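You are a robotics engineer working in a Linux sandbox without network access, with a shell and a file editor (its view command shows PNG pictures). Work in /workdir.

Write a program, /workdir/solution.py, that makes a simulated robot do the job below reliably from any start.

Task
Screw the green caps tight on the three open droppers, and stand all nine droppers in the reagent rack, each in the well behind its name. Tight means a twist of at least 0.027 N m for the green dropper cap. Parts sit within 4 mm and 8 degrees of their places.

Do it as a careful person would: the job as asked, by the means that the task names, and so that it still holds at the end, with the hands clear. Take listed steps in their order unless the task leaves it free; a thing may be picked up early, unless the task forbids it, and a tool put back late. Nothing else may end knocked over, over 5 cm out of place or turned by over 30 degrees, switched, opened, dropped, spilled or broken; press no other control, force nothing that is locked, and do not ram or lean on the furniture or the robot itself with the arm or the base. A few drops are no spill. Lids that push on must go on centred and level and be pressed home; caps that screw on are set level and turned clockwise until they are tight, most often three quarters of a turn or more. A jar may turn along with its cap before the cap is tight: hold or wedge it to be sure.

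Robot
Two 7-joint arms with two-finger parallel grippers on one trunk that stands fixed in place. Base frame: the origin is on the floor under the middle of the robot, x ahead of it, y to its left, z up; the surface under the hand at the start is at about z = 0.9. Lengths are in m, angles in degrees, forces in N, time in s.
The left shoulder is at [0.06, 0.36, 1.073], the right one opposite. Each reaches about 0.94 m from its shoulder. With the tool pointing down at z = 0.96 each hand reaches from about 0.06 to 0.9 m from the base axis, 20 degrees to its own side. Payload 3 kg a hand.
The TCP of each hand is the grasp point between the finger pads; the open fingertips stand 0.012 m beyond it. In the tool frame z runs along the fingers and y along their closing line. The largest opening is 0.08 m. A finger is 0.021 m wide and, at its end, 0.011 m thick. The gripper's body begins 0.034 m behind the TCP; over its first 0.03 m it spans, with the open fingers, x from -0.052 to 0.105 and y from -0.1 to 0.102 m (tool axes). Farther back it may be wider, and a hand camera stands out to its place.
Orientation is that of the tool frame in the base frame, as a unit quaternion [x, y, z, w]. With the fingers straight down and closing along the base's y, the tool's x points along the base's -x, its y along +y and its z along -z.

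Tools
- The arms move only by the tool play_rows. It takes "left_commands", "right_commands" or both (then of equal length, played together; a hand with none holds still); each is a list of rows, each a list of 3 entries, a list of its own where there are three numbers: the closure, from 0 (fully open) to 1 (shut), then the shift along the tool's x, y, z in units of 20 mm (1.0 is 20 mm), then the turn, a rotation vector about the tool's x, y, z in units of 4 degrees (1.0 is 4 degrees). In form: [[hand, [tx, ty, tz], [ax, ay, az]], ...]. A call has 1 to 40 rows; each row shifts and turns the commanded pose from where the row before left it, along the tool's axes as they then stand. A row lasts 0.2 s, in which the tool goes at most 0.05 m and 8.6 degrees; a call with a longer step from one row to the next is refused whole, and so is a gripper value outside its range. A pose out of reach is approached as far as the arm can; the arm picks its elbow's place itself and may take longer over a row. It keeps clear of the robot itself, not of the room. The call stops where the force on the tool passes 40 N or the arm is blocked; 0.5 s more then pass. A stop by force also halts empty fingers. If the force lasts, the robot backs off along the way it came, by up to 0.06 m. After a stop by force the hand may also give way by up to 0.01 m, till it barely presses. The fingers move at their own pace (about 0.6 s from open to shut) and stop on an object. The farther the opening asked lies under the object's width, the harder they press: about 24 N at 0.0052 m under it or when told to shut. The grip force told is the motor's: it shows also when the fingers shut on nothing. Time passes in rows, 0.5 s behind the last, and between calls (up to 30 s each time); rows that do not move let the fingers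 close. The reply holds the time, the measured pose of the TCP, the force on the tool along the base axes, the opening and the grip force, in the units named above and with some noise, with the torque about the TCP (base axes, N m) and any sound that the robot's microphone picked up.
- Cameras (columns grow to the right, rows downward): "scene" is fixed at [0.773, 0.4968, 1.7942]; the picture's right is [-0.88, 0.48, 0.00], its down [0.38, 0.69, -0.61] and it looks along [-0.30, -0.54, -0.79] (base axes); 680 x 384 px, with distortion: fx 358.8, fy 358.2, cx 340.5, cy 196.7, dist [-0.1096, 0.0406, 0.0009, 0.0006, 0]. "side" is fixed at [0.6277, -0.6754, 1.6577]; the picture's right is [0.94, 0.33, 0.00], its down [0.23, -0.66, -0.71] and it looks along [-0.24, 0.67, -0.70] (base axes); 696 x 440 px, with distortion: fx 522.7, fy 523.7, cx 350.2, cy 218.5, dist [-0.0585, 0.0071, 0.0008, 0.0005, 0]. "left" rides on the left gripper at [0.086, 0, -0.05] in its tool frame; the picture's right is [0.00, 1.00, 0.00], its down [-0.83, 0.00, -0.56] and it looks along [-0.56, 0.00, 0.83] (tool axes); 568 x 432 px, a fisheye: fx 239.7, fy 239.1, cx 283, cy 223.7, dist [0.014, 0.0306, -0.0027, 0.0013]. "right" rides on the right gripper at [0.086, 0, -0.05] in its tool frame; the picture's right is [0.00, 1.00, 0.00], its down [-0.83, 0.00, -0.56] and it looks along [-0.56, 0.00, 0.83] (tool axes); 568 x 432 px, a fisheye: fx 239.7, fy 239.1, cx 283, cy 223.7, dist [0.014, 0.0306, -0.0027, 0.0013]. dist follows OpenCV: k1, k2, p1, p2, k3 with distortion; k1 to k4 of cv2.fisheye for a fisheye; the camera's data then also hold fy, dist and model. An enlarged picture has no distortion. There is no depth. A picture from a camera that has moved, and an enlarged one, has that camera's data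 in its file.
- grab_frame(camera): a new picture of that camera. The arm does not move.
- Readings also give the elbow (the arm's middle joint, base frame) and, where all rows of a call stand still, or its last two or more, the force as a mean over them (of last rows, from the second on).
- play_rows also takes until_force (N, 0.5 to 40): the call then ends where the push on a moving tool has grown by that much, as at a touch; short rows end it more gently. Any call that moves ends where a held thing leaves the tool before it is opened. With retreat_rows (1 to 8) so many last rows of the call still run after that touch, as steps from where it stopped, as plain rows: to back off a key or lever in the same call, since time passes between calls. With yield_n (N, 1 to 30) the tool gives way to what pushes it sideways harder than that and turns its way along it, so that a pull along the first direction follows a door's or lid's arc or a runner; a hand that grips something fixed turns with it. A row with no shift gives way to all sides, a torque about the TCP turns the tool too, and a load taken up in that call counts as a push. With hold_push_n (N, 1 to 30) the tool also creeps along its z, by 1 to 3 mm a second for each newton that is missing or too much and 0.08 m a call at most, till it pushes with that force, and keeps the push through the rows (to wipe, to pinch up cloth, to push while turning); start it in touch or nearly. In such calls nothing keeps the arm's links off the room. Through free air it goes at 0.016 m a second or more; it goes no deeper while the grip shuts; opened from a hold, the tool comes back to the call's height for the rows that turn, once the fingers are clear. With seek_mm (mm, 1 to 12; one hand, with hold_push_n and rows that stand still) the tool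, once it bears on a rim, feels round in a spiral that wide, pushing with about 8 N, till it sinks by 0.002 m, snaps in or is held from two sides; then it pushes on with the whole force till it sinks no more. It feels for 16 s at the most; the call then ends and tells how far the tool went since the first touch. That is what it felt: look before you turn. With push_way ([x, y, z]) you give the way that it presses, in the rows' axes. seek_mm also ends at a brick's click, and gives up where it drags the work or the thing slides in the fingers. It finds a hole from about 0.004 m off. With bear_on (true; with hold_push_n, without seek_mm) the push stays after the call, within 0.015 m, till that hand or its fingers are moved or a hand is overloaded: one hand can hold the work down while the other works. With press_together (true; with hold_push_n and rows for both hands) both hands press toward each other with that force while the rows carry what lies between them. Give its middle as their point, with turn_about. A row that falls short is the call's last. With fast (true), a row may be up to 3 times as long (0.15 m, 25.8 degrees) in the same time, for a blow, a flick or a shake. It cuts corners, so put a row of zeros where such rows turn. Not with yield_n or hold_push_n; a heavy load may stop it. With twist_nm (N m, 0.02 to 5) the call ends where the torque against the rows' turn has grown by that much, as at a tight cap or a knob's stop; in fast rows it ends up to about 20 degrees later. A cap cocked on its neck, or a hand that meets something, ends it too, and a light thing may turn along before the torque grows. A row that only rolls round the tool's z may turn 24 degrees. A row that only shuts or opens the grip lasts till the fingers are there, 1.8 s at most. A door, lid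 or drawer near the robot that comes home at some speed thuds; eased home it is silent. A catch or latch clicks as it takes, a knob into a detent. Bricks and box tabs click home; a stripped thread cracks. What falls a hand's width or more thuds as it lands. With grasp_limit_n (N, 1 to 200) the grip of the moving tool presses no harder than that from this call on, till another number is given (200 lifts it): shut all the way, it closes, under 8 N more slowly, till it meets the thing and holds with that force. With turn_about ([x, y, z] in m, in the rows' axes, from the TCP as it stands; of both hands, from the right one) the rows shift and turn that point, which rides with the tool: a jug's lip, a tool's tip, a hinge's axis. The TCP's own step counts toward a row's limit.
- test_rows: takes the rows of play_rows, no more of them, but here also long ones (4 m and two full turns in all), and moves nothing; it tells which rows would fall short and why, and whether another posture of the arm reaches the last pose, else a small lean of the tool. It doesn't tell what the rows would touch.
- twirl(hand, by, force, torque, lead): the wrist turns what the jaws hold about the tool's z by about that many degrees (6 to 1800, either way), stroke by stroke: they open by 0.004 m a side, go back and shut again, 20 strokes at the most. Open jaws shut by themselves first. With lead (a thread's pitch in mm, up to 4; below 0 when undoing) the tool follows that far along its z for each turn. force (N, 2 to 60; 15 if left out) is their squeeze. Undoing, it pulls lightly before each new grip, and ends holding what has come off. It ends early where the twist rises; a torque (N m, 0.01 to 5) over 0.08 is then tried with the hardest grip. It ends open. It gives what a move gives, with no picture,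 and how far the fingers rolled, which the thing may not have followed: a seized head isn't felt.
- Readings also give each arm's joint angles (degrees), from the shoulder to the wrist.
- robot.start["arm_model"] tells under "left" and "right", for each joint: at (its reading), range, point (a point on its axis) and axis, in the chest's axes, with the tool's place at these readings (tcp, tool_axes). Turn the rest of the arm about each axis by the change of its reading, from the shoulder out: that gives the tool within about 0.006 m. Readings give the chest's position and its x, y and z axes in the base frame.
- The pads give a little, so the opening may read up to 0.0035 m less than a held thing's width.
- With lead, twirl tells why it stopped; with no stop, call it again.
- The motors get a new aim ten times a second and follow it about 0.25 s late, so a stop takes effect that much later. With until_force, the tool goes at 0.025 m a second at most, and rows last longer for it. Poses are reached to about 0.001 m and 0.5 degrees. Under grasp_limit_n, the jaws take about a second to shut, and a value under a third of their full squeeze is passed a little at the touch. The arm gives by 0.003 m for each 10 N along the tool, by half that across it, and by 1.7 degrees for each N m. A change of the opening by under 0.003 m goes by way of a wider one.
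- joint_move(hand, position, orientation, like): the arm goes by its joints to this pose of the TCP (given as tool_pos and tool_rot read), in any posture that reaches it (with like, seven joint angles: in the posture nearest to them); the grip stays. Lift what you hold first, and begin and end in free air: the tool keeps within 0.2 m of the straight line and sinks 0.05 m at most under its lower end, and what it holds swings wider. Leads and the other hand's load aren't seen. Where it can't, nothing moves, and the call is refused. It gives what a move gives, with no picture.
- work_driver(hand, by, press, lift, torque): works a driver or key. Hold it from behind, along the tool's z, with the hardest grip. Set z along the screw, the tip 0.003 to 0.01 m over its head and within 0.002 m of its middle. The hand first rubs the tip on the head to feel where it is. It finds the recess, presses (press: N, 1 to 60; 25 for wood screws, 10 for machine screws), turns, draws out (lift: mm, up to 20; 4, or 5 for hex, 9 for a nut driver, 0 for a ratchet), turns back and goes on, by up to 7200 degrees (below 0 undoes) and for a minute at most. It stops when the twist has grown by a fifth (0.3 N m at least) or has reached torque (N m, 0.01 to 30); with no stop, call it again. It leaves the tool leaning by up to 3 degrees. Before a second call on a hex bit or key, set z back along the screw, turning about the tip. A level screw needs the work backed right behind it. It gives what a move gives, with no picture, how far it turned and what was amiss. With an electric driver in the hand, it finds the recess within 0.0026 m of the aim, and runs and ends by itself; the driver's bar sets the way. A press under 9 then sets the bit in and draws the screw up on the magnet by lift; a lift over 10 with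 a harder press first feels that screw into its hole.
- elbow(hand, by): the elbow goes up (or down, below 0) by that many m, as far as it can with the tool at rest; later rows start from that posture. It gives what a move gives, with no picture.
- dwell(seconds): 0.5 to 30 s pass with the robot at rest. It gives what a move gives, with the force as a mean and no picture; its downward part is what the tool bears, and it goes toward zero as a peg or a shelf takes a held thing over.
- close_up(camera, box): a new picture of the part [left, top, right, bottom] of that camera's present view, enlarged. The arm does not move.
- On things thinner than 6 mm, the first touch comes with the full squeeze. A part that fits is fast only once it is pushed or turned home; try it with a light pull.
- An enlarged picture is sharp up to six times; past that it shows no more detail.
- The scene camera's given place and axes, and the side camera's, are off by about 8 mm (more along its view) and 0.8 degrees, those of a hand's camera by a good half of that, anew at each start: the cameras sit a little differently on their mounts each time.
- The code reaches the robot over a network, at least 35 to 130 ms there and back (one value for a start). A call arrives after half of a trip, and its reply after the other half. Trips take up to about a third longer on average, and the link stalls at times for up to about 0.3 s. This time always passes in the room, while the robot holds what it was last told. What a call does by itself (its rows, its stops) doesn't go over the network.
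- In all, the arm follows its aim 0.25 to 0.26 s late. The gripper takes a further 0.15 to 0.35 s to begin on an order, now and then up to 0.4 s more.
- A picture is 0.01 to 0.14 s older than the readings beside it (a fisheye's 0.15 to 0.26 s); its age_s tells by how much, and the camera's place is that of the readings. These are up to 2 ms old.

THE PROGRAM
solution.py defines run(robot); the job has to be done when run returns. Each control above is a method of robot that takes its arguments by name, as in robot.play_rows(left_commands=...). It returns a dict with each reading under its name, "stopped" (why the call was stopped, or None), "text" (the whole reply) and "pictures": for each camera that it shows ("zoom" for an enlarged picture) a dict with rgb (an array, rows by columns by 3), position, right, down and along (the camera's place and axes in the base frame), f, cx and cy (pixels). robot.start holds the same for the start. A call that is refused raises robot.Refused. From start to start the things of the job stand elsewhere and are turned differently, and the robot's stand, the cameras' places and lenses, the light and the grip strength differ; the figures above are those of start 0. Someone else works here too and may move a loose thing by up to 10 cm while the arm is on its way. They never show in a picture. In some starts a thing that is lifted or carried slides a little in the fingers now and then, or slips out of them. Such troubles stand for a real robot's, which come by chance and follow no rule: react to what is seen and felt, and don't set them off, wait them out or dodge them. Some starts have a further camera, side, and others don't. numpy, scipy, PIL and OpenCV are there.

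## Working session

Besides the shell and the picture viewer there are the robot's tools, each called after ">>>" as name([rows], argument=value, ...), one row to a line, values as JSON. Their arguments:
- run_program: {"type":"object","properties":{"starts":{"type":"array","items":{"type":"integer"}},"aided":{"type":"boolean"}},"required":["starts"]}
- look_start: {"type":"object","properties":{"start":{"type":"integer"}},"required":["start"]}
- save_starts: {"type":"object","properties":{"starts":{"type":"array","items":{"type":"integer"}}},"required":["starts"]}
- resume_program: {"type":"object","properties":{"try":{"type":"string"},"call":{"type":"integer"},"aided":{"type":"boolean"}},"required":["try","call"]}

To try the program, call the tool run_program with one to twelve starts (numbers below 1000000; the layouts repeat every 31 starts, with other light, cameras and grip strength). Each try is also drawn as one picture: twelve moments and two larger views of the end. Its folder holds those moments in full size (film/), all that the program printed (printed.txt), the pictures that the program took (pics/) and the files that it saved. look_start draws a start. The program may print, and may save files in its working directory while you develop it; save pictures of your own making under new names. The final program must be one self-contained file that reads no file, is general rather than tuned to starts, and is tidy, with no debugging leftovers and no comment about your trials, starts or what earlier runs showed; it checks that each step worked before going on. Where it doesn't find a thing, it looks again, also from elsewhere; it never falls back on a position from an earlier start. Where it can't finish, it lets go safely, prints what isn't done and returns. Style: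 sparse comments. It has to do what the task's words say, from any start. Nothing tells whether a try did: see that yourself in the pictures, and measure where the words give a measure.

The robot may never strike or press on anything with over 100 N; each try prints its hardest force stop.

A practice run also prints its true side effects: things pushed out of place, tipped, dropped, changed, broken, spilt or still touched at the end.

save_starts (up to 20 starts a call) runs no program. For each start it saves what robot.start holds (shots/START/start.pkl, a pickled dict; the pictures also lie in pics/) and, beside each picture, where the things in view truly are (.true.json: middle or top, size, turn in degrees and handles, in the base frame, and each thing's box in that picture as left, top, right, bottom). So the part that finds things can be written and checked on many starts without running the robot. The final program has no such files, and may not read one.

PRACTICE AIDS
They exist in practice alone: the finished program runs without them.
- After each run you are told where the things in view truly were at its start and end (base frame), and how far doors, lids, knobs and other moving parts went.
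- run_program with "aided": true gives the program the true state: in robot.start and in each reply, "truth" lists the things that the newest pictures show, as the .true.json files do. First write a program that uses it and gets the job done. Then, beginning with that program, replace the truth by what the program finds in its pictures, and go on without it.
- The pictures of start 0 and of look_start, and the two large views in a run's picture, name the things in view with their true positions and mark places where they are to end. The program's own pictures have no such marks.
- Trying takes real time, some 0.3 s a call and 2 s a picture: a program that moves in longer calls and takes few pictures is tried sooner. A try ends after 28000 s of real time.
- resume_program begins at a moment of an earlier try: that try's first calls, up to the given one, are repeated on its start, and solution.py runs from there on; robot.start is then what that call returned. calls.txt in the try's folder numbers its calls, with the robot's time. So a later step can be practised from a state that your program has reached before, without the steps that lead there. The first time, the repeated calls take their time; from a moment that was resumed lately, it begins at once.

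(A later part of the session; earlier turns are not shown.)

```bash
cd /workdir; cat src/p9*
```

```text
class Job(Hands):
    PATIENCE = 9

    def __init__(self, robot):
        super().__init__(robot)
        self.rack, self.things, self.racked = None, [], {}
        self.free = np.zeros(CELLS.shape[:2], bool)
        self.surveys, self.idle, self.stale, self.all_tight = 0, 0, True, False

    def survey(self):
        self.surveys += 1
        survey = self.look_around(self.surveys - 1)
        rack = survey.rack()
        if rack is None:
            raise Trouble('the rack is not to be seen')
        self.rack, rack.names = rack, self.rack and self.rack.names
        self.follow_rack()
        self.racked = {name: thing for name, thing in self.racked.items() if survey.shows_racked(thing)}
        for thing in self.racked.values():
            survey.explain(thing)
        known, self.things = self.things, survey.things(rack, list(self.racked.values()), self.free)
        for thing in self.things:
            thing.tight = thing.kind == 'capped' and (thing.colour != 'green' or self.all_tight)
            for old in known:
                if (old.kind, old.colour) == (thing.kind, thing.colour) and length(old.middle - thing.middle) < 0.005:
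                    thing.name, thing.tight = old.name, old.tight or thing.tight
        self.room = Room(survey, rack, self.things + list(self.racked.values()), max(self.idle - 2, 0))
        self.free |= self.room.clear | rack.covers(CELLS, 0.04)
        self.stale = False

    def follow_rack(self):
        for name, thing in self.racked.items():
            thing.base = at(self.rack.well(name), Rack.FLOOR)

    def of_kind(self, kind):
        """The things of a kind that stand on the counter, the nearest first."""
        return sorted((thing for thing in self.things if thing.kind == kind and not self.astray(thing)),
                      key=lambda thing: thing.base[0])

    def astray(self, thing):
        return not thing.standing or self.rack.covers(thing.base[:2], 0)

    def blocker(self, thing, way_for):
        """A standing thing that keeps the hands from this one."""
        others = sorted((other for other in self.room.things if other is not thing and other.standing),
                        key=lambda other: other.distance(thing.middle[:2]) - other.height)[:6]
        if others and way_for(thing, others):
            return next(other for count, other in enumerate(others, 1) if way_for(thing, others[:count]))

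    def feasible(self, thing, way_for):
        return bool(way_for(thing) or self.blocker(thing, way_for))

    def access(self, thing, way_for, depth=3):
        """The pose that `way_for` finds for the thing, once what stands in its way has been moved off."""
        for _ in range(7):
            pose = way_for(thing)
            other = depth and not pose and self.blocker(thing, way_for)
            if not other:
                break
            self.relocate(other, depth - 1)
        if not pose:
            raise Trouble(f'no hand gets at the {thing}')
        return pose

    def relocate(self, thing, depth=3):
        self.grasp(thing, self.access(thing, self.grasp_for, depth))
        if thing not in self.things:
            self.things.append(self.racked.pop(thing.name))
        self.set_down()

    def examine(self, thing):
        """Looks from a slant which end of a lying cap or open dropper is its top."""
        for arm, yaw in itertools.product(self.arms, bearing(thing.axis) + np.array([0, 180, 35, -35, 145, -145])):
            point = at(thing.middle[:2] - 0.04 * heading(yaw), 0.98)
            if arm.slack(point + 0.04 * UP, yaw, 15) < 0.005:
                continue
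            self.hover(arm, point, yaw, 15)
            view = arm.zoom(thing.middle, thing.height / 2 + 0.02)
            if thing.kind == 'open':
                middles = thing.middle + np.outer(np.arange(-0.033, 0.034, 0.002), thing.axis)
                thing.try_poses([view], *poses_through(middles, thing.height / 2, np.outer([1, -1], thing.axis)))
            thing.locate([view])
            print('DBG examine', thing, round(bearing(thing.axis)), round(yaw), round(thing.score, 2), round(thing.hollow(view), 2), thing.coloured(view))
            if thing.score > 0.27 and (thing.kind == 'open' or thing.coloured(view) > 0.6):
                if thing.kind == 'cap' and (thing.hollow(view) > 0.15) == ((view.eye - thing.middle) @ thing.axis > 0):
                    thing.flip()
                return
        raise Trouble(f'the {thing} cannot be made out')

    def tidy_up(self, things):
        """Takes one step toward standing what has gone astray on the counter; tells whether there was one to take."""
        astray = [thing for thing in things if self.astray(thing)]
        for thing in np.roll(astray, self.surveys):
            if self.feasible(thing, self.grasp_for):
                if thing.kind != 'capped' and thing.level:
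                    self.examine(thing)
                self.relocate(thing)
            elif self.feasible(thing, self.stroke_for):
                self.stroke(thing, self.access(thing, self.stroke_for))
            else:
                continue
            self.stale = True
            return True
        return False

    @staticmethod
    def turning_pose(arm, bottle, roll=145):
        """The hand straight above; as given, the whole range of the wrist is left for turning clockwise."""
        return Pose(arm, arm.yaw_for(bottle.base, roll - 45 * arm.side), 0.0, 0.075)

    def seat(self, bottle):
        """Sets the held cap on the bottle's neck; one that lands on the neck's rim is lifted and set anew."""
        arm = self.hold.arm
        yaw = self.turning_pose(arm, bottle, 90).yaw
        for _ in range(3):
            views = []
            for turn in (-90, 0):
                self.hover(arm, bottle.point(0.12), yaw + turn)
                views.append(self.inspect(arm, bottle, views))
            aim = self.yaw_at(bottle.point(RIM_HEIGHT), yaw, [bottle])
            if aim is None:
                break
            self.bring(bottle.point(0.097), aim)
            for miss in (0, 0.0008, -0.0008):
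                self.descend(arm, *self.hold.pose(bottle.point(0.0715) + at(miss * heading(aim), 0), aim), 0.0003)
                before = self.hold.now().base - bottle.base
                touched = arm.lower(arm.position[2] - 0.016, 0.001, 3.0)
                rim = self.hold.now().base - bottle.base
                print('DBG seat', touched, (before * 1000).round(1), (rim * 1000).round(1), arm.read('wrist_force'), round(self.hold.pitch))
                if touched and rim[2] < 0.0648:
                    return
                arm.shift(UP * (0.0715 - rim[2]))
        raise Trouble(f'the cap does not go onto the {bottle}')

    def twist(self, degrees, push):
        """Turns the cap, clockwise if above 0, pressing the bottle onto the counter; tells how far, and whether it met the stop."""
        arm = self.hold.arm
        start = arm.roll(arm.position, arm.yaw)
        rows = [arm.row()] * 4 + [arm.row(turn=(0, 0, 4 * np.sign(degrees)))] * min(int(abs(degrees) / 4), 36)
        stopped = arm.play(rows, hold_push_n=push, turn_about=[*self.hold.base[:2], 0.0], **{'twist_nm': 0.04} if degrees > 0 else {})['stopped']
        turned = start - arm.roll(arm.position, arm.yaw)
        print('DBG twist', round(turned), stopped and stopped[:60], arm.position.round(4), arm.read('wrist_force'), arm.read('wrist_torque'), round(arm.width, 4))
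        if stopped and 'torque' not in stopped:
            raise Trouble(f'the turning was stopped: {stopped}')
        return turned, bool(stopped)

    def tighten(self, arm, bottle):
        """Turns the cap till it has stopped the hand twice running, and checks that it sits down on the bottle."""
        bottle.shape = BODY + cap_shape(RIM_HEIGHT)[:1]
        total, stops = 0, 0
        while total < 1100 and stops < 2:
            if not self.hold:
                self.grasp(bottle, self.turning_pose(arm, bottle))
            left = arm.roll(arm.position, arm.yaw) + 45 * arm.side + 148
            turned, stopped = self.twist(left, 13 if total < 500 else 20)
            total += max(turned, 10)
            stops = (stops if turned < 25 else 0) + 1 if stopped else 0
            if left - turned < 40 or stops == 2 or total >= 1100:
                self.release()
        self.hover(arm, bottle.point(0.104), arm.yaw)
        view = self.inspect(arm, bottle)
        bottle.become('capped')
        body = fit([view], BODY, bottle.base, UP, [(0.002, 0, 0), (0, 0.002, 0)])[0]
        gap = fit([view], cap_shape(RIM_HEIGHT), body, UP, [0.005 * UP, 0.001 * arm.axes[:, 1]])[0][2] - body[2]
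        print('DBG tight', round(total), stops, round(gap * 1000, 1))
        if stops == 2 and gap > 0.0016:
            self.grasp(bottle, self.turning_pose(arm, bottle, 0))
            self.twist(-140, 13)
            self.release()
        if stops < 2 or gap > 0.0016:
            raise Trouble(f'the cap of the {bottle} is not tight')
        bottle.tight = True
        self.all_tight = not self.untight()

    def take_cap(self, caps):
        options = {self.grasp_for(cap): cap for cap in caps}
        pose = best(pose for pose in options if pose)
        cap = options[pose] if pose else caps[self.surveys % len(caps)]
        self.grasp(cap, pose or self.access(cap, self.grasp_for))
        return cap

    def untight(self):
        droppers = self.things + list(self.racked.values())
        return 0 if self.all_tight else 3 - sum(thing.tight and thing.colour == 'green' for thing in droppers)

    def cap_next(self):
        if self.tidy_up([thing for thing in self.things if thing.colour == 'green']):
            return
        caps = self.of_kind('cap')
        bottles = [thing for thing in self.of_kind('capped') if not thing.tight] + self.of_kind('open') * bool(caps)
        if not bottles:
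            raise Trouble('a green cap or its dropper is not to be seen or got at')
        bottle = bottles[0]
        if not self.fit_for_turning(bottle, 0.05)[cell_of(bottle.base)]:
            self.relocate(bottle)
        if bottle.kind == 'open':
            cap = self.take_cap(caps)
            self.seat(bottle)
            self.release()
            self.things.remove(cap)
            self.room.things.remove(cap)
            bottle.become('capped')
        self.tighten(self.active or self.arms[0], bottle)

    def rack_arm(self):
        return min(self.arms, key=lambda arm: length(arm.shoulder[:2] - self.rack.centre))

    def read_rack(self):
        rack, arm = self.rack, self.rack_arm()
        spot = np.array([0.05, 0]) + 0.02 * np.sin(self.surveys - 1) * heading(137 * self.surveys)
        self.hover(arm, rack.points(spot) + 0.16 * UP, rack.angle)
        scores = np.array([rack.read(arm.zoom(rack.points(well + Rack.LABEL), 0.033), index) for index, well in enumerate(Rack.WELLS)])
        wells, names = linear_sum_assignment(-scores)
        print('DBG rack', names, scores[wells, names].round(2), np.sort(scores)[:, -2].round(2))
        if scores[wells, names].min() < 0.4:
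            raise Trouble('the names on the rack cannot be read')
        rack.names = [list(NAMES)[index] for index in names]

    def identify(self, thing):
        """Reads the dropper's name, going round it as far as needed."""
        alike = [name for name in NAMES if NAMES[name] == thing.colour]
        names = [name for name in alike if name not in self.racked and all(other.name != name for other in self.things)]
        if len(names) == 1 and not thing.name:
            thing.name = names[0]
        views, tried = [], []
        while not thing.name and len(views) < 5:
            options = []
            for side in thing.side + np.arange(-180, 180, 10):
                point, apart = at(thing.base[:2] + 0.025 * heading(side), 1.025), abs(wrap(side - np.array(tried)))
                cost = abs(wrap(side - thing.side)) + np.sum(np.maximum(90 - 3 * apart, 0) + 60 * (apart < 60) * (len(views) > 1))
                options += [(cost + 25 * (arm is not self.rack_arm()), arm, point, side) for arm in self.arms
                            if arm.slack(point + 0.02 * UP, side + 180) > 0.004]
            if not options:
                return
            _, arm, point, side = min(options, key=lambda option: option[0])
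            self.hover(arm, point, side + 180)
            views.append(self.inspect(arm, thing))
            tried.append(side)
            name = thing.read(views[-1], alike)
            thing.name = name if name in names else None
            side, band = thing.label_side(views)
            print('DBG side', round(thing.side), round(tried[-1]), side, round(band, 3))
            thing.side = side if band > 0.03 else thing.side + 120

    def insert(self, thing):
        arm, rack = self.hold.arm, self.rack
        yaw = self.yaw_at(at(rack.well(thing.name), Rack.FLOOR), rack.angle)
        if yaw is None:
            raise Trouble(f'there is no room at the well of the {thing}')
        self.bring(rack.well(thing.name), yaw)
        before = rack.well(thing.name)
        score = rack.register([arm.view()], 0.0007, 0.007, np.arange(-2, 2.1, 0.5))
        print('DBG register', round(score, 2), ((rack.well(thing.name) - before) * 1000).round(1), round(yaw - rack.angle))
        if score < 0.3:
            raise Trouble('the rack is not where it was')
        self.follow_rack()
        self.descend(arm, *self.hold.pose(rack.well(thing.name) + 0.006 * UP, yaw), 0.0006)
        touched = arm.lower(arm.position[2] - 0.04, 0.002, 5.0)
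        print('DBG insert', touched, ((self.hold.now().base - at(rack.well(thing.name), TABLE)) * 1000).round(1), arm.read('wrist_force'))
        if self.hold.now().base[2] > Rack.FLOOR + 0.012:
            self.inspect_held()
        if self.hold.now().base[2] > Rack.FLOOR + 0.012:
            reply = arm.play([arm.row()] * 3, hold_push_n=4, seek_mm=3)
            print('DBG seek', reply['stopped'], ((self.hold.now().base - at(rack.well(thing.name), TABLE)) * 1000).round(1), arm.read('wrist_force'))
        if not touched or self.hold.now().base[2] > Rack.FLOOR + 0.012:
            raise Trouble(f'the {thing} does not go into its well')
        self.release()
        self.things.remove(thing)
        self.racked[thing.name] = thing
        self.follow_rack()

    def unracked(self):
        return len(NAMES) - len(self.racked)

    def rack_next(self):
        if not self.rack.names:
            self.read_rack()
        if self.tidy_up([thing for thing in self.things if thing.tight]):
            return
        droppers = [thing for thing in self.of_kind('capped') if thing.tight]
        if not droppers:
            raise Trouble('no further dropper is to be seen or got at')
        thing = droppers[max(self.idle - 1, 0) % len(droppers)]
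        for moved in (False, True):
            if moved:
                self.relocate(thing)
            if self.grasp_for(thing, (), [self.rack_arm()], [0]):
                self.identify(thing)
                pose = thing.name and self.grasp_for(thing, (), [self.rack_arm()], [0])
                if pose:
                    self.grasp(thing, pose)
                    self.insert(thing)
                    self.stale = not self.unracked()
                    return
        raise Trouble(f'the {thing} cannot be told or taken')

    def pursue(self, step, missing):
        """Repeats the step till nothing is missing or it gets no further; looks round anew whenever in doubt."""
        self.idle, least = 0, np.inf
        while self.idle < self.PATIENCE:
            try:
                if self.stale:
                    self.idle += 1
                    self.survey()
                if not missing():
                    return
                if missing() < least:
                    self.idle, least = 0, missing()
                step()
            except Trouble as trouble:
                print(f'Looking again: {trouble}.')
                self.stale = True
                self.make_safe()


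def run(robot):
    job = Job(robot)
    try:
        job.pursue(job.cap_next, job.untight)
        job.pursue(job.rack_next, job.unracked)
        job.park()
    except Trouble as trouble:
        print(f'Giving up: {trouble}.')
    if job.untight():
        print(f'Not done: {job.untight()} of the three green caps not screwed tight.')
    if job.unracked():
        print('Not in the rack:', ', '.join(name for name in NAMES if name not in job.racked))
    if not (job.untight() or job.unracked()):
        print('The three green caps are tight, and all nine droppers stand in their wells.')
```

```bash
cd /workdir; cat src/p8*
```

```text
# Where the left hand looks from (x, y, yaw, pitch); the right one's poses are mirrored.
LOOKOUTS = [((0.44, 0.08, 0, 0), (0.44, 0.36, 0, 0)), ((0.46, 0.38, 10, 0), (0.44, 0.08, 0, 0)),
            ((0.64, 0.42, 30, 0), (0.62, 0.08, 70, 10)), ((0.62, 0.08, 70, 0), (0.62, 0.38, 60, 0)),
            ((0.68, 0.08, -10, 0), (0.68, 0.36, -10, 0)), ((0.68, 0.36, -90, 0), (0.68, 0.08, -90, 0)),
            ((0.76, 0.32, -170, -10), (0.74, 0.06, -170, -15)), ((0.74, 0.06, -170, -15), (0.76, 0.32, -170, -10)),
            ((0.54, 0.18, -140, 0), (0.54, 0.28, -140, 0))]
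LOOKOUT_HEIGHT, TRAVEL_HEIGHT = 1.17, 1.003
YAWS, PITCHES = np.arange(-180, 180, 7.5), (0, -10, -20, -30, -40, -50, 10, 18, 25)
WORKPLACE = np.array([0.46, 0.14])
EMPTY, SLIDE, STROKE = 0.003, 0.02, 0.04
Pose = collections.namedtuple('Pose', 'arm yaw pitch height skew merit', defaults=(0.0, 0.0))


def best(poses):
    return max((pose for pose in poses if pose.merit > -np.inf), key=lambda pose: pose.merit, default=None)


def resting_pitch(kind, axis, height):
    """The pitch at which a thing held at that height is put down, and its tilt then. `axis` is in the tool's axes."""
    upright = np.degrees(np.arctan2(-axis[0], -axis[2]))
    for turn in (0, 90, -90, 180, -180) if kind == 'cap' or height > 0.038 else (90, -90):
        low, high, play = (-70, 45, 8) if kind != 'cap' and not turn else (-50, 30, 25)
        pitch = np.clip(upright + turn, low, high)
        if abs(upright + turn - pitch) <= play:
            break
    return pitch, abs(turn) + abs(upright + turn - pitch)


class Hold:
    """How a thing sits in the fingers, in the tool's axes."""

    def __init__(self, arm, thing):
        self.arm, self.thing = arm, thing
        self.base, self.rims = ((points - arm.position) @ arm.axes for points in (thing.base, thing.rims()))
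        self.axis, self.side = thing.axis @ arm.axes, thing.side - arm.yaw
        self.pitch, self.tilt = resting_pitch(thing.kind, self.axis, -self.base @ self.axis)
        self.opening = arm.width + 0.0128

    def now(self):
        """The thing, brought up to date with the hand's pose."""
        arm, thing = self.arm, self.thing
        if arm.width < EMPTY:
            raise Trouble(f'the {thing} has left the fingers')
        thing.base, thing.axis, thing.side = arm.position + arm.axes @ self.base, arm.axes @ self.axis, self.side + arm.yaw
        return thing

    def pose(self, place, yaw):
        """The tool's pose that rests the thing on the place."""
        axes = attitude(yaw, self.pitch)
        lowest = (np.vstack([self.rims, [(0.0105, 0, 0.012), (-0.0105, 0, 0.012)]]) @ axes[2]).min()
        foot = self.base + (self.tilt > 45) * self.thing.height / 2 * self.axis
        return place - at(axes @ foot, lowest), yaw, self.pitch


class Hands:
    """Looking, picking up and putting down."""

    def __init__(self, robot):
        self.link = Link(robot)
        self.arms = self.link.arms
        self.room = self.active = self.hold = None
        self.calibrated, self.failed = False, []

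    def look_around(self, variant):
        """Pictures from all over the counter; each variant takes them from somewhat other places."""
        views, tools = {arm: [] for arm in self.arms}, {arm: [] for arm in self.arms}
        shift, turn = (0.025 * heading(137 * variant) - [0.015, 0], 10 * np.sin(2 * variant)) if variant else (0, 0)
        self.park()
        for arm in self.arms:
            self.rise(arm, LOOKOUT_HEIGHT)
        for pair in LOOKOUTS:
            self.link.move({arm: arm.within_reach(at(np.add((x, y), shift) * [1, arm.side], LOOKOUT_HEIGHT), (yaw + turn) * arm.side, pitch)
                            for arm, (x, y, yaw, pitch) in zip(self.arms, pair)})
            for arm in self.arms:
                views[arm].append(arm.view())
                tools[arm].append((arm.position, arm.axes))
        self.link.move({arm: arm.parking for arm in self.arms})
        for arm in self.arms:
            arm.unwind()
            if not self.calibrated:
                arm.mount = calibrate(views[arm], tools[arm])
        self.calibrated = True
        return Survey([view for arm in self.arms for view in views[arm]])

    def sky(self):
        return self.room.sky([self.hold.thing] if self.hold else [])

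    def clear_height(self, arm, sky, position, axes):
        """The lowest level of the TCP at which the hand and its load are above the sky."""
        points = arm.bulk(position, axes, arm.width)
        if self.hold:
            points = np.vstack([points, position + self.hold.rims @ axes.T - 0.6 * SLIDE * UP])
        return position[2] + shortfall(sky, points)

    def rise(self, arm, z):
        if arm.position[2] < z - 0.003:
            self.link.move({arm: arm.within_reach(at(arm.position, z), arm.yaw, arm.pitch)}, step=0.03)

    def withdraw(self, arm):
        self.rise(arm, self.clear_height(arm, self.sky(), arm.position, arm.axes))

    def park(self):
        if self.active:
            self.hover(self.active, *self.active.parking)
            self.active.unwind()
            self.active = None

    def hover(self, arm, point, yaw, pitch=0.0):
        """Brings the hand to the point, or as low over it as is safe."""
        if self.active is not arm:
            self.park()
            self.active = arm
        self.withdraw(arm)
        sky = self.sky()
        low = max(self.clear_height(arm, sky, point, attitude(yaw, pitch)), point[2])
        if length(point[:2] - arm.position[:2]) > 0.03:
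            sky = np.maximum(sky, TRAVEL_HEIGHT)
        way = max(self.clear_height(arm, sky, *pose) for pose in arm.path(point, yaw, pitch, np.linspace(0, 1, 40)))
        self.rise(arm, way)
        for z in (way, low) if way > low + 0.005 else (max(way, low),):
            self.link.move({arm: arm.within_reach(at(point, z), yaw, pitch)}, step=0.04 if self.hold else 0.06)

    def descend(self, arm, point, yaw, pitch, tolerance=0.001):
        """Goes straight down to a pose through what should be free air."""
        if arm.position[2] > point[2] + 0.003:
            arm.settle(at(point, arm.position[2]), yaw, pitch)
            if arm.lower(point[2]):
                raise Trouble(f'the {arm.hand} hand was stopped on its way down')
        arm.settle(point, yaw, pitch, tolerance)

    def inspect(self, arm, thing, earlier=()):
        """Finds a thing again, from close by."""
        view, before = arm.zoom(thing.middle, thing.height / 2 + 0.016), thing.middle
        thing.locate([*earlier, view], 0.01 if thing.plumb else 0.005)
        print('DBG inspect', thing, ((thing.middle - before) * 1000).round(1), round(thing.score, 2), round(thing.coloured(view), 2))
        if length(thing.middle - before) > 0.007 or thing.score < 0.27 or (thing.kind != 'open' and thing.coloured(view) < 0.6):
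            raise Trouble(f'the {thing} is no longer there')
        return view

    def inspect_held(self):
        """Finds whether the held thing has slid or tilted in the fingers."""
        arm, thing = self.hold.arm, self.hold.now()
        views = [arm.zoom(thing.middle, thing.height / 2 + 0.018)]
        shape = thing.shape + [('foot', 0.0125, 0.0008)] * (thing.kind != 'cap')
        base, _, score = fit(views, shape, thing.base, thing.axis, [SLIDE * thing.axis])
        print('DBG held', thing, 'slide', round((base - thing.base) @ thing.axis * 1000, 1), round(score, 2), round(arm.width, 4))
        if length(base - thing.base) > 0.0027:
            thing.base = base
        if thing.kind != 'cap':
            base, axis, tilted = fit(views, shape, thing.base, thing.axis, [0.003 * thing.axis], [0.3 * arm.axes[:, 1]],
                                     (arm.position - thing.base) @ thing.axis)
            print('DBG   tilt', round(np.degrees(length(axis - thing.axis)), 1), round(tilted, 2))
            if length(axis - thing.axis) > 0.044 and tilted > 1.15 * score:
                thing.base, thing.axis = base, axis
        self.hold = Hold(arm, thing)

    def effort(self, arm, point, yaw):
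        return 0.0005 * (arm is not self.active) + 4e-6 * abs(arm.roll(point, yaw) - arm.roll(arm.position, arm.yaw))

    def grasp_for(self, thing, without=(), arms=None, pitches=PITCHES):
        """The best way to take the thing; one that doesn't stand is taken so that it can be turned upright, if possible."""
        room, gaps = self.room.gauge([thing, *without]), self.room.gaps([thing, *without])
        failed = [pose for point, pose in self.failed if length(point - thing.middle) < 0.01]
        pitches = pitches if thing.standing else range(-50, 31, 5 + 5 * thing.plumb)
        poses = []
        for height, skew in thing.grips():
            point, opening = thing.grip(height), thing.opening(height, skew)
            turned = point + Rotation.from_euler('z', skew, degrees=True).apply(thing.spine() - point)
            if gaps[cell_of(turned)].min() < min(gaps[cell_of(thing.spine())].min(), thing.radius) - 0.001:
                continue
            yaws = YAWS if thing.plumb else bearing(thing.axis) + skew + np.array([0, 180])
            for arm, yaw, pitch in itertools.product(arms or self.arms, yaws, pitches):
                cost = self.effort(arm, point, yaw)
                cost += 0.015 * sum(arm is old.arm and abs(wrap(yaw - old.yaw)) + 2 * abs(pitch - old.pitch) < 35 for old in failed)
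                if thing.standing:
                    cost += 0.7 * (height - thing.grip_height) + 0.0001 * abs(pitch) + 0.002 * bool(pitch)
                else:
                    resting, tilt = resting_pitch(thing.kind, thing.axis @ attitude(yaw - skew, pitch), height)
                    cost += 0.0003 * tilt + 0.00005 * abs(resting) + 0.0002 * abs(skew)
                    cost += 0.1 * abs(height - (0.03 if tilt > 45 else thing.grip_height))
                poses.append(Pose(arm, yaw, pitch, height, skew, room(arm, point, yaw, pitch, opening) - cost))
        return best(poses)

    def grasp(self, thing, pose):
        arm, yaw, pitch, height, skew, _ = pose
        print('DBG grasp', thing, arm.hand, *np.round(pose[1:], 3), thing.axis.round(2), np.round(arm.read('joint angles'))[[0, 2]])
        self.failed.append((thing.middle, pose))
        self.hover(arm, thing.grip(height) + 0.035 * UP, yaw, pitch)
        arm.open_to(thing.opening(height, skew))
        self.inspect(arm, thing)
        if not thing.plumb:
            yaw += wrap(2 * (bearing(thing.axis) + skew - yaw)) / 2
        point = thing.grip(height)
        for z in (thing.rims()[:, 2].max() + 0.017, point[2]):
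            self.descend(arm, at(point, z), yaw, pitch, 0.0015)
        if skew:
            arm.close_slowly()
        arm.open_to(0)
        print('DBG   width', round(arm.width, 4), ((arm.position - point) @ arm.axes * 1000).round(1))
        if not 0.016 < arm.width < 2 * thing.radius + 0.002:
            raise Trouble(f'the fingers did not get hold of the {thing}')
        self.failed.pop()
        # The closing fingers have centred it and set it square.
        closing, point = arm.axes[:, 1], thing.point(height)
        thing.axis = unit(thing.axis - closing * (thing.axis @ closing))
        thing.base = point + closing * ((arm.position - point) @ closing) - height * thing.axis
        self.hold = Hold(arm, thing)

    def rolling_way(self, thing):
        """The direction in which a lying thing gains the most room by rolling, if it gains any."""
        gaps, across = self.room.gaps([thing]), unit(np.cross(thing.axis, UP))
        ways = [0 * across, across, -across]
        return ways[np.argmax([np.mean(gaps[cell_of(thing.spine() + 0.015 * way)] ** 0.5) for way in ways])]

    @staticmethod
    def stroke_start(thing, way, height, yaw, pitch):
        """Where the TCP is when the shut fingers come to bear on a lying thing, behind its crest."""
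        tips = np.array([(0.0105, 0, 0.012), (-0.0105, 0, 0.012)]) @ attitude(yaw, pitch).T
        return thing.point(height) + thing.radius * UP - 0.006 * way - (tips[np.argmin(tips[:, 2])] if pitch else tips.mean(0))

    def stroke_for(self, thing, without=()):
        """The best way to roll a lying thing off what it lies against."""
        way, room, poses = self.rolling_way(thing), self.room.gauge([thing, *without]), []
        if thing.level and way.any():
            height = min(0.025, thing.height / 2)
            for arm, yaw, pitch in itertools.product(self.arms, bearing(way) + np.arange(0, 360, 15), (0, -15, -25)):
                point = self.stroke_start(thing, way, height, yaw, pitch)
                merit = min(room(arm, point + share * STROKE * way, yaw, pitch, 0) for share in (0, 0.5, 1))
                poses.append(Pose(arm, yaw, pitch, height, 0, merit - self.effort(arm, point, yaw) - 0.0005 * abs(pitch)))
        return best(poses)

    def stroke(self, thing, pose):
        arm, yaw, pitch, height, _, _ = pose
        way = self.rolling_way(thing)
        print('DBG stroke', thing, arm.hand, *np.round(pose[1:], 3), thing.axis.round(2), way.round(2))
        self.hover(arm, self.stroke_start(thing, way, height, yaw, pitch) + 0.03 * UP, yaw, pitch)
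        arm.open_to(thing.opening(height, 0))
        self.inspect(arm, thing)
        arm.open_to(0)
        point = self.stroke_start(thing, way, height, yaw, pitch)
        self.descend(arm, point + 0.005 * UP, yaw, pitch)
        if not arm.lower(point[2] - 0.006, 0.001, 2.5):
            raise Trouble(f'the fingers did not meet the {thing}')
        print('DBG   touch', ((arm.position - point) * 1000).round(1), arm.read('wrist_force'))
        arm.shift(STROKE * way, 0.008)
        print('DBG   after', ((arm.position - point) * 1000).round(1), arm.read('wrist_force'))

    def release(self):
        arm, thing, opening = self.hold.arm, self.hold.now(), self.hold.opening
        self.hold = None
        # The arm gives under its push; that is taken back first, so that the fingers don't drop.
        push = arm.read('wrist_force')[2]
        if push > 6:
            arm.shift(0.0003 * (push - 3) * UP)
        arm.open_to(opening)
        if thing.standing:
            thing.base, thing.axis = at(thing.middle, TABLE), UP

    def yaw_at(self, place, liking, without=()):
        """The best yaw for putting the held thing down there, if there is any."""
        hold, arm = self.hold, self.hold.arm
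        room, poses = self.room.gauge([hold.thing, *without]), [hold.pose(place + 0.002 * UP, yaw) for yaw in YAWS]
        costs = [2e-5 * abs(wrap(yaw - liking)) - room(arm, *pose, hold.opening) - 0.1 * min(arm.slack(*pose), 0.04)
                 for yaw, pose in zip(YAWS, poses)]
        return next((YAWS[k] for k in np.argsort(costs)
                     if costs[k] < np.inf and (abs(hold.pitch) < 31 or arm.reaches(*poses[k]))), None)

    def bring(self, place, yaw):
        """Carries the held thing over the place."""
        self.hover(self.hold.arm, *self.hold.pose(place, yaw))
        self.inspect_held()

    def fit_for_turning(self, thing, gap):
        """Where the thing would stand on the bare counter with room around, and within both hands' full reach."""
        reach = np.max([abs(length(CELLS - arm.shoulder[:2]) - 0.53) for arm in self.arms], 0)
        return (self.room.space([thing]) > gap) & (self.room.bare > gap - 0.032) & (reach < 0.255 - gap)

    def free_place(self):
        """A place and a yaw for putting the held thing down; one that may roll or tip is given more room."""
        arm, thing = self.hold.arm, self.hold.thing
        wanted = 0.075 if self.hold.tilt < 1 and abs(self.hold.pitch) < 31 else 0.13
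        costs = (length(CELLS - WORKPLACE) + 5 * np.maximum(wanted - self.room.space([thing]), 0)
                 + 5 * np.maximum(self.room.edge + 0.07 + wanted - CELLS[..., 0], 0))
        costs[~self.fit_for_turning(thing, 0.058)] = np.inf
        for _ in range(10):
            place = at(CELLS[tuple(summit(-costs))], TABLE)
            yaw = self.yaw_at(place, arm.yaw_for(place, arm.roll(arm.position, arm.yaw))) if costs.min() < np.inf else None
            if yaw is not None:
                return place, yaw
            costs[length(CELLS - place[:2]) < 0.04] = np.inf
        raise Trouble(f'there is no free place for the {thing}')

    def set_down(self):
        arm = self.hold.arm
        self.withdraw(arm)
        place, yaw = self.free_place()
        self.bring(place, yaw)
        point, yaw, pitch = self.hold.pose(place, yaw)
        arm.settle(at(point, arm.position[2]), yaw, pitch)
        touched = arm.lower(point[2] + 0.007) or arm.lower(point[2] - SLIDE, 0.001, 2.5)
        thing = self.hold.now()
        print('DBG set down', touched, thing.base.round(4), thing.axis.round(2), round(yaw), round(self.hold.pitch))
        if not touched:
            raise Trouble(f'the {thing} does not reach the counter')
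        self.release()

    def make_safe(self):
        """Puts down what is still held, and opens the hand."""
        arm = self.active
        if self.hold:
            self.link.call('dwell', seconds=1.0)
            try:
                if self.hold.now().rims()[:, 2].min() > TABLE + 0.003:
                    self.set_down()
                else:
                    self.release()
            except Trouble as trouble:
                if arm.width > EMPTY:
                    print(trouble)
                    arm.lower(TABLE + 0.015, 0.003)
        self.hold = None
        if arm:
            arm.open_to(min(max(arm.width + 0.01, 0.033), arm.OPENING) if arm.closure > 0.99 else arm.width)
```

```bash
cd /workdir; cat src/p0* src/p1* src/p2* src/p3*; cat src/p7*
```

```text
"""Caps the three open droppers and stands all nine in the reagent rack."""
import collections
import functools
import itertools

import cv2
import numpy as np
from scipy import ndimage
from scipy.optimize import least_squares, linear_sum_assignment
from scipy.spatial.transform import Rotation

HANDS = ('left', 'right')
TABLE = 0.9
UP = np.array([0.0, 0.0, 1.0])


class Trouble(Exception):
    """A step did not work out; the robot makes safe and looks again."""


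def length(v):
    return np.sqrt(np.einsum('...i,...i', v, v))


def unit(v):
    return v / (length(v)[..., None] + 1e-12)


def at(xy, z):
    return np.array([xy[0], xy[1], z], float)


def heading(degrees):
    return np.array([np.cos(np.radians(degrees)), np.sin(np.radians(degrees))])


def bearing(v):
    return np.degrees(np.arctan2(v[1], v[0]))


def wrap(degrees):
    return (degrees + 180.0) % 360.0 - 180.0


def grid(low, high, step):
    xs, ys = (np.arange(a, b + step / 2, step) for a, b in zip(low, high))
    return np.stack(np.meshgrid(xs, ys, indexing='ij'), -1)


def lifted(xy, z):
    return np.concatenate([xy, np.broadcast_to(z, xy.shape[:-1])[..., None]], -1)


def grey(rgb):
    return rgb @ np.full(3, 1 / 3, np.float32)


def blur(image, sigma):
    return cv2.GaussianBlur(image.astype(np.float32), (0, 0), sigma)


def band_pass(image, fine, coarse):
    return blur(image, fine) - blur(image, coarse)


def pick(image, pixels):
    count = pixels.size // 2
    padded = np.zeros((-(-count // 512) * 512, 2), np.float32)
    padded[:count] = pixels.reshape(-1, 2)
    values = cv2.remap(image, padded.reshape(-1, 512, 2), None, cv2.INTER_LINEAR)
    return values.reshape(len(padded), -1)[:count].reshape(pixels.shape[:-1] + image.shape[2:])


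class View:
    """A hand camera's picture. `mount` corrects its given pose: own shift, own turn, base-frame offset."""

    def __init__(self, picture, mount=np.zeros(9)):
        self.picture = picture
        self.rgb = np.asarray(picture['rgb'])
        self.focal = np.array([picture['f'], picture.get('fy', picture['f'])])
        self.centre = np.array([picture['cx'], picture['cy']]) - 0.5
        self.fisheye = picture['dist'] if picture.get('model') == 'fisheye' else None
        self.place(mount)

    def place(self, mount):
        given = np.array([self.picture[k] for k in ('right', 'down', 'along')], float).T
        given = Rotation.from_matrix(given).as_matrix()
        self.eye = self.picture['position'] + given @ mount[:3] - mount[6:]
        self.axes = given @ Rotation.from_rotvec(mount[3:6]).as_matrix()

    def _bend(self, angle):
        k, a2 = self.fisheye, angle * angle
        return angle * (1 + a2 * (k[0] + a2 * (k[1] + a2 * (k[2] + a2 * k[3]))))

    def project(self, points):
        local = (np.asarray(points, float) - self.eye) @ self.axes
        if self.fisheye is None:
            return local[..., :2] / np.maximum(local[..., 2:], 1e-6) * self.focal + self.centre
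        radius = length(local[..., :2])[..., None] + 1e-12
        angle = np.minimum(np.arctan2(radius, local[..., 2:]), 1.6)
        return local[..., :2] / radius * self._bend(angle) * self.focal + self.centre

    def rays(self, pixels):
        flat = (np.asarray(pixels, float) - self.centre) / self.focal
        if self.fisheye is None:
            return unit(lifted(flat, 1.0)) @ self.axes.T
        radius = length(flat) + 1e-12
        table = np.linspace(0, 1.6, 800)
        angle = np.interp(radius, self._bend(table), table)
        return lifted(flat * (np.sin(angle) / radius)[..., None], np.cos(angle)) @ self.axes.T

    def on_level(self, pixels, z):
        rays = self.rays(pixels)
        return self.eye + rays * (z - self.eye[2]) / rays[..., 2:]

    def sample(self, image, points):
        return pick(image, self.project(points))

    def shows(self, points):
        """Which points lie in the picture, clear of its rim and of the gripper."""
        pixels = self.project(points)
        flat = (pixels - self.centre) / self.focal
        inside = np.minimum(*np.moveaxis(np.minimum(pixels - 2, np.array(self.rgb.shape[1::-1]) - 3 - pixels), -1, 0)) > 0
        if self.fisheye is None:
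            return inside & ((np.asarray(points) - self.eye) @ self.axes[:, 2] > 0)
        return inside & (length(flat) < 1.13) & (flat[..., 1] < 0.25)


AREA = (np.array([0.22, -0.60]), np.array([1.0, 0.62]))


def peak_offset(scores, index):
    """Sub-cell place of a maximum."""
    place = np.array(index, float)
    for axis, step in enumerate(np.eye(scores.ndim, dtype=int)):
        if 0 < index[axis] < scores.shape[axis] - 1:
            low, mid, high = (scores[tuple(index + k * step)] for k in (-1, 0, 1))
            if 2 * mid - low - high > 1e-9:
                place[axis] += (high - low) / (2 * (2 * mid - low - high))
    return place


def summit(scores):
    return np.array(np.unravel_index(np.argmax(scores), scores.shape))


def counter_matches(views, search):
    """Pixels of two views that show the same spot of the counter's pattern."""
    cells = lifted(grid(*AREA, 0.001), TABLE)
    half, plans = 16, []
    for view in views:
        seen = view.shows(cells) & (length(cells[..., :2] - view.eye[:2]) < 0.27)
        size = 2 * (half + search) + 1
        seen = cv2.erode(seen.astype(np.uint8), np.ones((size, size), np.uint8), borderValue=0)
        pattern = band_pass(np.log(view.sample(grey(view.rgb), cells) + 10), 0.8, 2.5)
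        plans.append((np.clip(pattern, -0.08, 0.08), seen[::30, ::30] > 0))
    matches = []
    for a, (first, seen_a) in enumerate(plans):
        for b, (second, seen_b) in enumerate(plans[:a]):
            spots, wide = [], half + search
            for i, j in np.argwhere(seen_a & seen_b) * 30:
                scores = cv2.matchTemplate(second[i - wide:i + wide + 1, j - wide:j + wide + 1],
                                           first[i - half:i + half + 1, j - half:j + half + 1],
                                           cv2.TM_CCOEFF_NORMED)
                best = summit(scores)
                if scores.max() > 0.45 and (scores > 0.7 * scores.max()).sum() < 16 and max(abs(best - search)) < search:
                    spots.append([cells[i, j], cells[i, j] + at(peak_offset(scores, best) - search, 0) * 0.001])
            if spots:
                spots = np.array(spots)
                matches.append((views[a], views[a].project(spots[:, 0]), views[b], views[b].project(spots[:, 1])))
    return matches


def calibrate(views, tools):
    """Finds how the camera really sits, so that its views of the counter agree. `tools` are the tool's poses."""
    terms = np.vstack([np.hstack([np.eye(3)[:, :2], axes]) for _, axes in tools])
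    offsets = np.concatenate([view.picture['position'] - tool[0] for view, tool in zip(views, tools)])
    offset = at(np.linalg.lstsq(terms, offsets, rcond=None)[0], 0)
    mount = np.zeros(6)

    def misfit(trial):
        for view in views:
            view.place(np.r_[trial, offset])
        gaps = [(a.on_level(p, TABLE) - b.on_level(q, TABLE))[:, :2].ravel() for a, p, b, q in matches]
        return np.concatenate(gaps + [trial * np.repeat([0.03, 0.01], 3)]) * 1000

    for search in (24, 4):
        matches = counter_matches(views, search)
        if sum(len(match[1]) for match in matches) < 30:
            raise Trouble('too little of the counter is to be seen')
        for scale in (2.0, 0.3):
            mount = least_squares(misfit, mount, loss='cauchy', f_scale=scale, x_scale=0.005).x
        gaps = misfit(mount)
    print('DBG calib', len(gaps) // 2, np.median(abs(gaps)).round(3), (mount * np.repeat([1000, 57.3], 3)).round(2))
    if np.median(abs(gaps)) > 0.6:
        raise Trouble('the views of the counter do not agree')
    return np.r_[mount, offset]


def outline(view, shape, bases, axes):
    """Short strokes along the edges that a round thing shows to the view, for each of its poses."""
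    to_eye = view.eye - bases
    height = (to_eye * axes).sum(1, keepdims=True)
    distance = length(to_eye - height * axes)[:, None] + 1e-9
    front = (to_eye - height * axes) / distance
    along = np.linspace(0, 1, 12)
    strokes = []
    for kind, *numbers in shape:
        if kind == 'side':
            r0, h0, r1, h1 = numbers
            radii, heights = r0 + (r1 - r0) * along, h0 + (h1 - h0) * along
            angles = np.arccos(np.clip((radii + (r1 - r0) / (h1 - h0) * (height - heights)) / distance, -1, 1))
            strokes += [(radii, heights, angles), (radii, heights, -angles)]
        else:
            # An end that faces the view shows its far edge against the ground.
            middle = np.pi * ({'top': 1, 'foot': -1, 'ring': 0}[kind] * (height - numbers[1]) > 0)
            strokes += [(numbers[0] + 0 * along, numbers[1] + 0 * along, middle + 0.75 * (along + part))
                        for part in (-1.5, -0.5, 0.5)]
    radii, heights, angles = (np.stack(part, -2).astype(np.float32) for part in zip(*strokes))
    local = np.stack(np.broadcast_arrays(radii * np.cos(angles), radii * np.sin(angles), heights), -1)
    return bases[:, None, None] + local @ np.stack([front, np.cross(axes, front), axes], 1)[:, None]


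def edge_strength(view, strokes, sigma):
    """How sharply the picture changes across each stroke."""
    pixels, size = view.project(strokes).astype(np.float32), np.array(view.rgb.shape[1::-1])
    low = np.clip([pixels[..., k].min() - 3 * sigma - 2 for k in (0, 1)], 0, size - 4).astype(int)
    high = np.clip([pixels[..., k].max() + 3 * sigma + 3 for k in (0, 1)], low + 4, size).astype(int)
    image = blur(np.log(view.rgb[low[1]:high[1], low[0]:high[0]] + np.float32(20)), sigma)
    right, down = (pick(cv2.Sobel(image, cv2.CV_32F, *order), pixels - low) for order in ((1, 0), (0, 1)))
    tangents = unit(np.gradient(pixels, axis=-2))[..., None, :, :]
    return length((tangents[..., 1] @ right - tangents[..., 0] @ down)[..., 0, :]) * 0.31 * sigma / strokes.shape[2]


def match(views, shape, bases, axes, step):
    """How well each pose fits the edges in the pictures, if poses lie `step` apart."""
    scores = np.zeros(len(bases))
    for view in views:
        sigma = max(1.0, 0.55 * step * view.focal[0] / length(bases.mean(0) + 0.03 * axes.mean(0) - view.eye))
        for first in range(0, len(bases), 1000):
            part = slice(first, first + 1000)
            scores[part] += np.sqrt(edge_strength(view, outline(view, shape, bases[part], axes[part]), sigma)).mean(1)
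    return scores / len(views)


def lattice(counts):
    return np.stack(np.meshgrid(*[np.arange(-n, n + 1) for n in counts]), -1).reshape(-1, len(counts))


def fit(views, shape, base, axis, shifts, tilts=(), middle=0.0):
    """Moves a shape onto the edges in the pictures, by at most these shifts and these tilts about the height `middle`."""
    freedoms = np.array([[*shift, 0, 0, 0] for shift in shifts] + [[0, 0, 0, *tilt] for tilt in tilts])
    lever = 0.7 * max(abs(stroke[2] - middle) for stroke in shape)
    step = 0.0007 if len(freedoms) < 3 else 0.0011
    counts = np.ceil((length(freedoms[:, :3]) + lever * length(freedoms[:, 3:])) / step).astype(int)
    freedoms = freedoms / counts[:, None]
    for _ in range(4):
        trials = lattice(counts) @ freedoms
        axes = Rotation.from_rotvec(trials[:, 3:]).apply(axis)
        bases = base + trials[:, :3] + middle * (axis - axes)
        scores = match(views, shape, bases, axes, step)
        base, axis = bases[np.argmax(scores)], axes[np.argmax(scores)]
        freedoms, step, counts = freedoms / 2.2, step / 2.2, np.full(len(counts), 3 if len(counts) < 3 else 2)
    return base, axis, scores.max()


def disc(radius):
    return cv2.getStructuringElement(cv2.MORPH_ELLIPSE, (2 * round(radius / CELL) + 1,) * 2)


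def shortfall(ceiling, points):
    """How far the points have to rise to be above the ceiling."""
    return (ceiling[cell_of(points)] - points[:, 2]).max()


class Room:
    """What stands where, and where a hand fits in between."""
    # Margins and their merits. The clutter looks larger than it is, so a margin below zero may still do.
    MARGINS = ((-0.016, -0.09), (-0.012, -0.08), (-0.008, -0.07), (-0.004, -0.06),
               (0.002, -0.025), (0.004, -0.005), (0.006, 0.004), (0.008, 0.008), (0.012, 0.012))

    def __init__(self, survey, rack, things, daring):
        self.rack, self.things = rack, things
        self.margins, self.merits = zip(*self.MARGINS[max(4 - daring, 0):])
        self.clutter = np.where(rack.covers(CELLS, 0.025), TABLE, survey.heights())
        self.clear = ~large(~survey.ground & (distance_to(survey.taken) > 0.03), 0.0004) & (self.clutter == TABLE)
        self.edge = CELLS[np.argmax(self.clear.mean(1) > 0.4), 0, 0]
        self.bare = distance_to(~self.clear | survey.paper)

    def heights(self, without, shrink=0.0):
        heights = cv2.erode(self.clutter, disc(shrink))
        for thing in self.things:
            if thing not in without:
                covered = thing.distance(CELLS) < thing.radius + 0.001
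                heights[covered] = np.maximum(heights[covered], thing.rims()[:, 2].max())
        return heights

    def ceiling(self, heights, margin):
        """The level above which a point keeps the margin from all things and is clear of the counter and the rack."""
        ground = np.where(self.rack.covers(CELLS, margin), Rack.TOP, TABLE) + 0.001
        heights = cv2.dilate(heights, disc(margin))
        return np.where(heights > TABLE, np.maximum(heights + margin, ground), ground)

    def sky(self, without):
        """The ceiling for fast moves. Clear things are often taller than they look."""
        heights = np.maximum(self.heights(without), np.where(self.clutter > 0.94, 0.996, TABLE))
        return np.maximum(self.ceiling(heights, 0.018), np.where(self.rack.covers(CELLS, 0.02), Rack.TOP, TABLE) + 0.018)

    def gauge(self, without):
        """A function that rates the margin which a hand keeps in coming down to a pose; -inf if it can't get there."""
        heights, sky = self.heights(without), self.sky(without)
        ceilings = [self.ceiling(heights if margin > 0 else self.heights(without, -margin), max(margin, 0.002))
                    for margin in self.margins]

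        def merit(arm, point, yaw, pitch, opening):
            if arm.slack(point, yaw, pitch) > 0.004:
                points = arm.bulk(point, attitude(yaw, pitch), opening)
                cells = cell_of(points)
                kept = sum((ceiling[cells] < points[:, 2]).all() for ceiling in ceilings)
                if kept and arm.slack(point + max(shortfall(sky, points), 0.04) * UP, yaw, pitch) > 0:
                    return self.merits[kept - 1]
            return -np.inf
        return merit

    def gaps(self, without):
        """How far each place is from the next obstacle."""
        return distance_to((self.heights(without) > 0.92) | self.rack.covers(CELLS, 0))

    def space(self, without):
        """The same for a turning hand, which sweeps a wide circle higher up."""
        return np.minimum(self.gaps(without), distance_to(self.heights(without) > 1.0) - 0.075)
```

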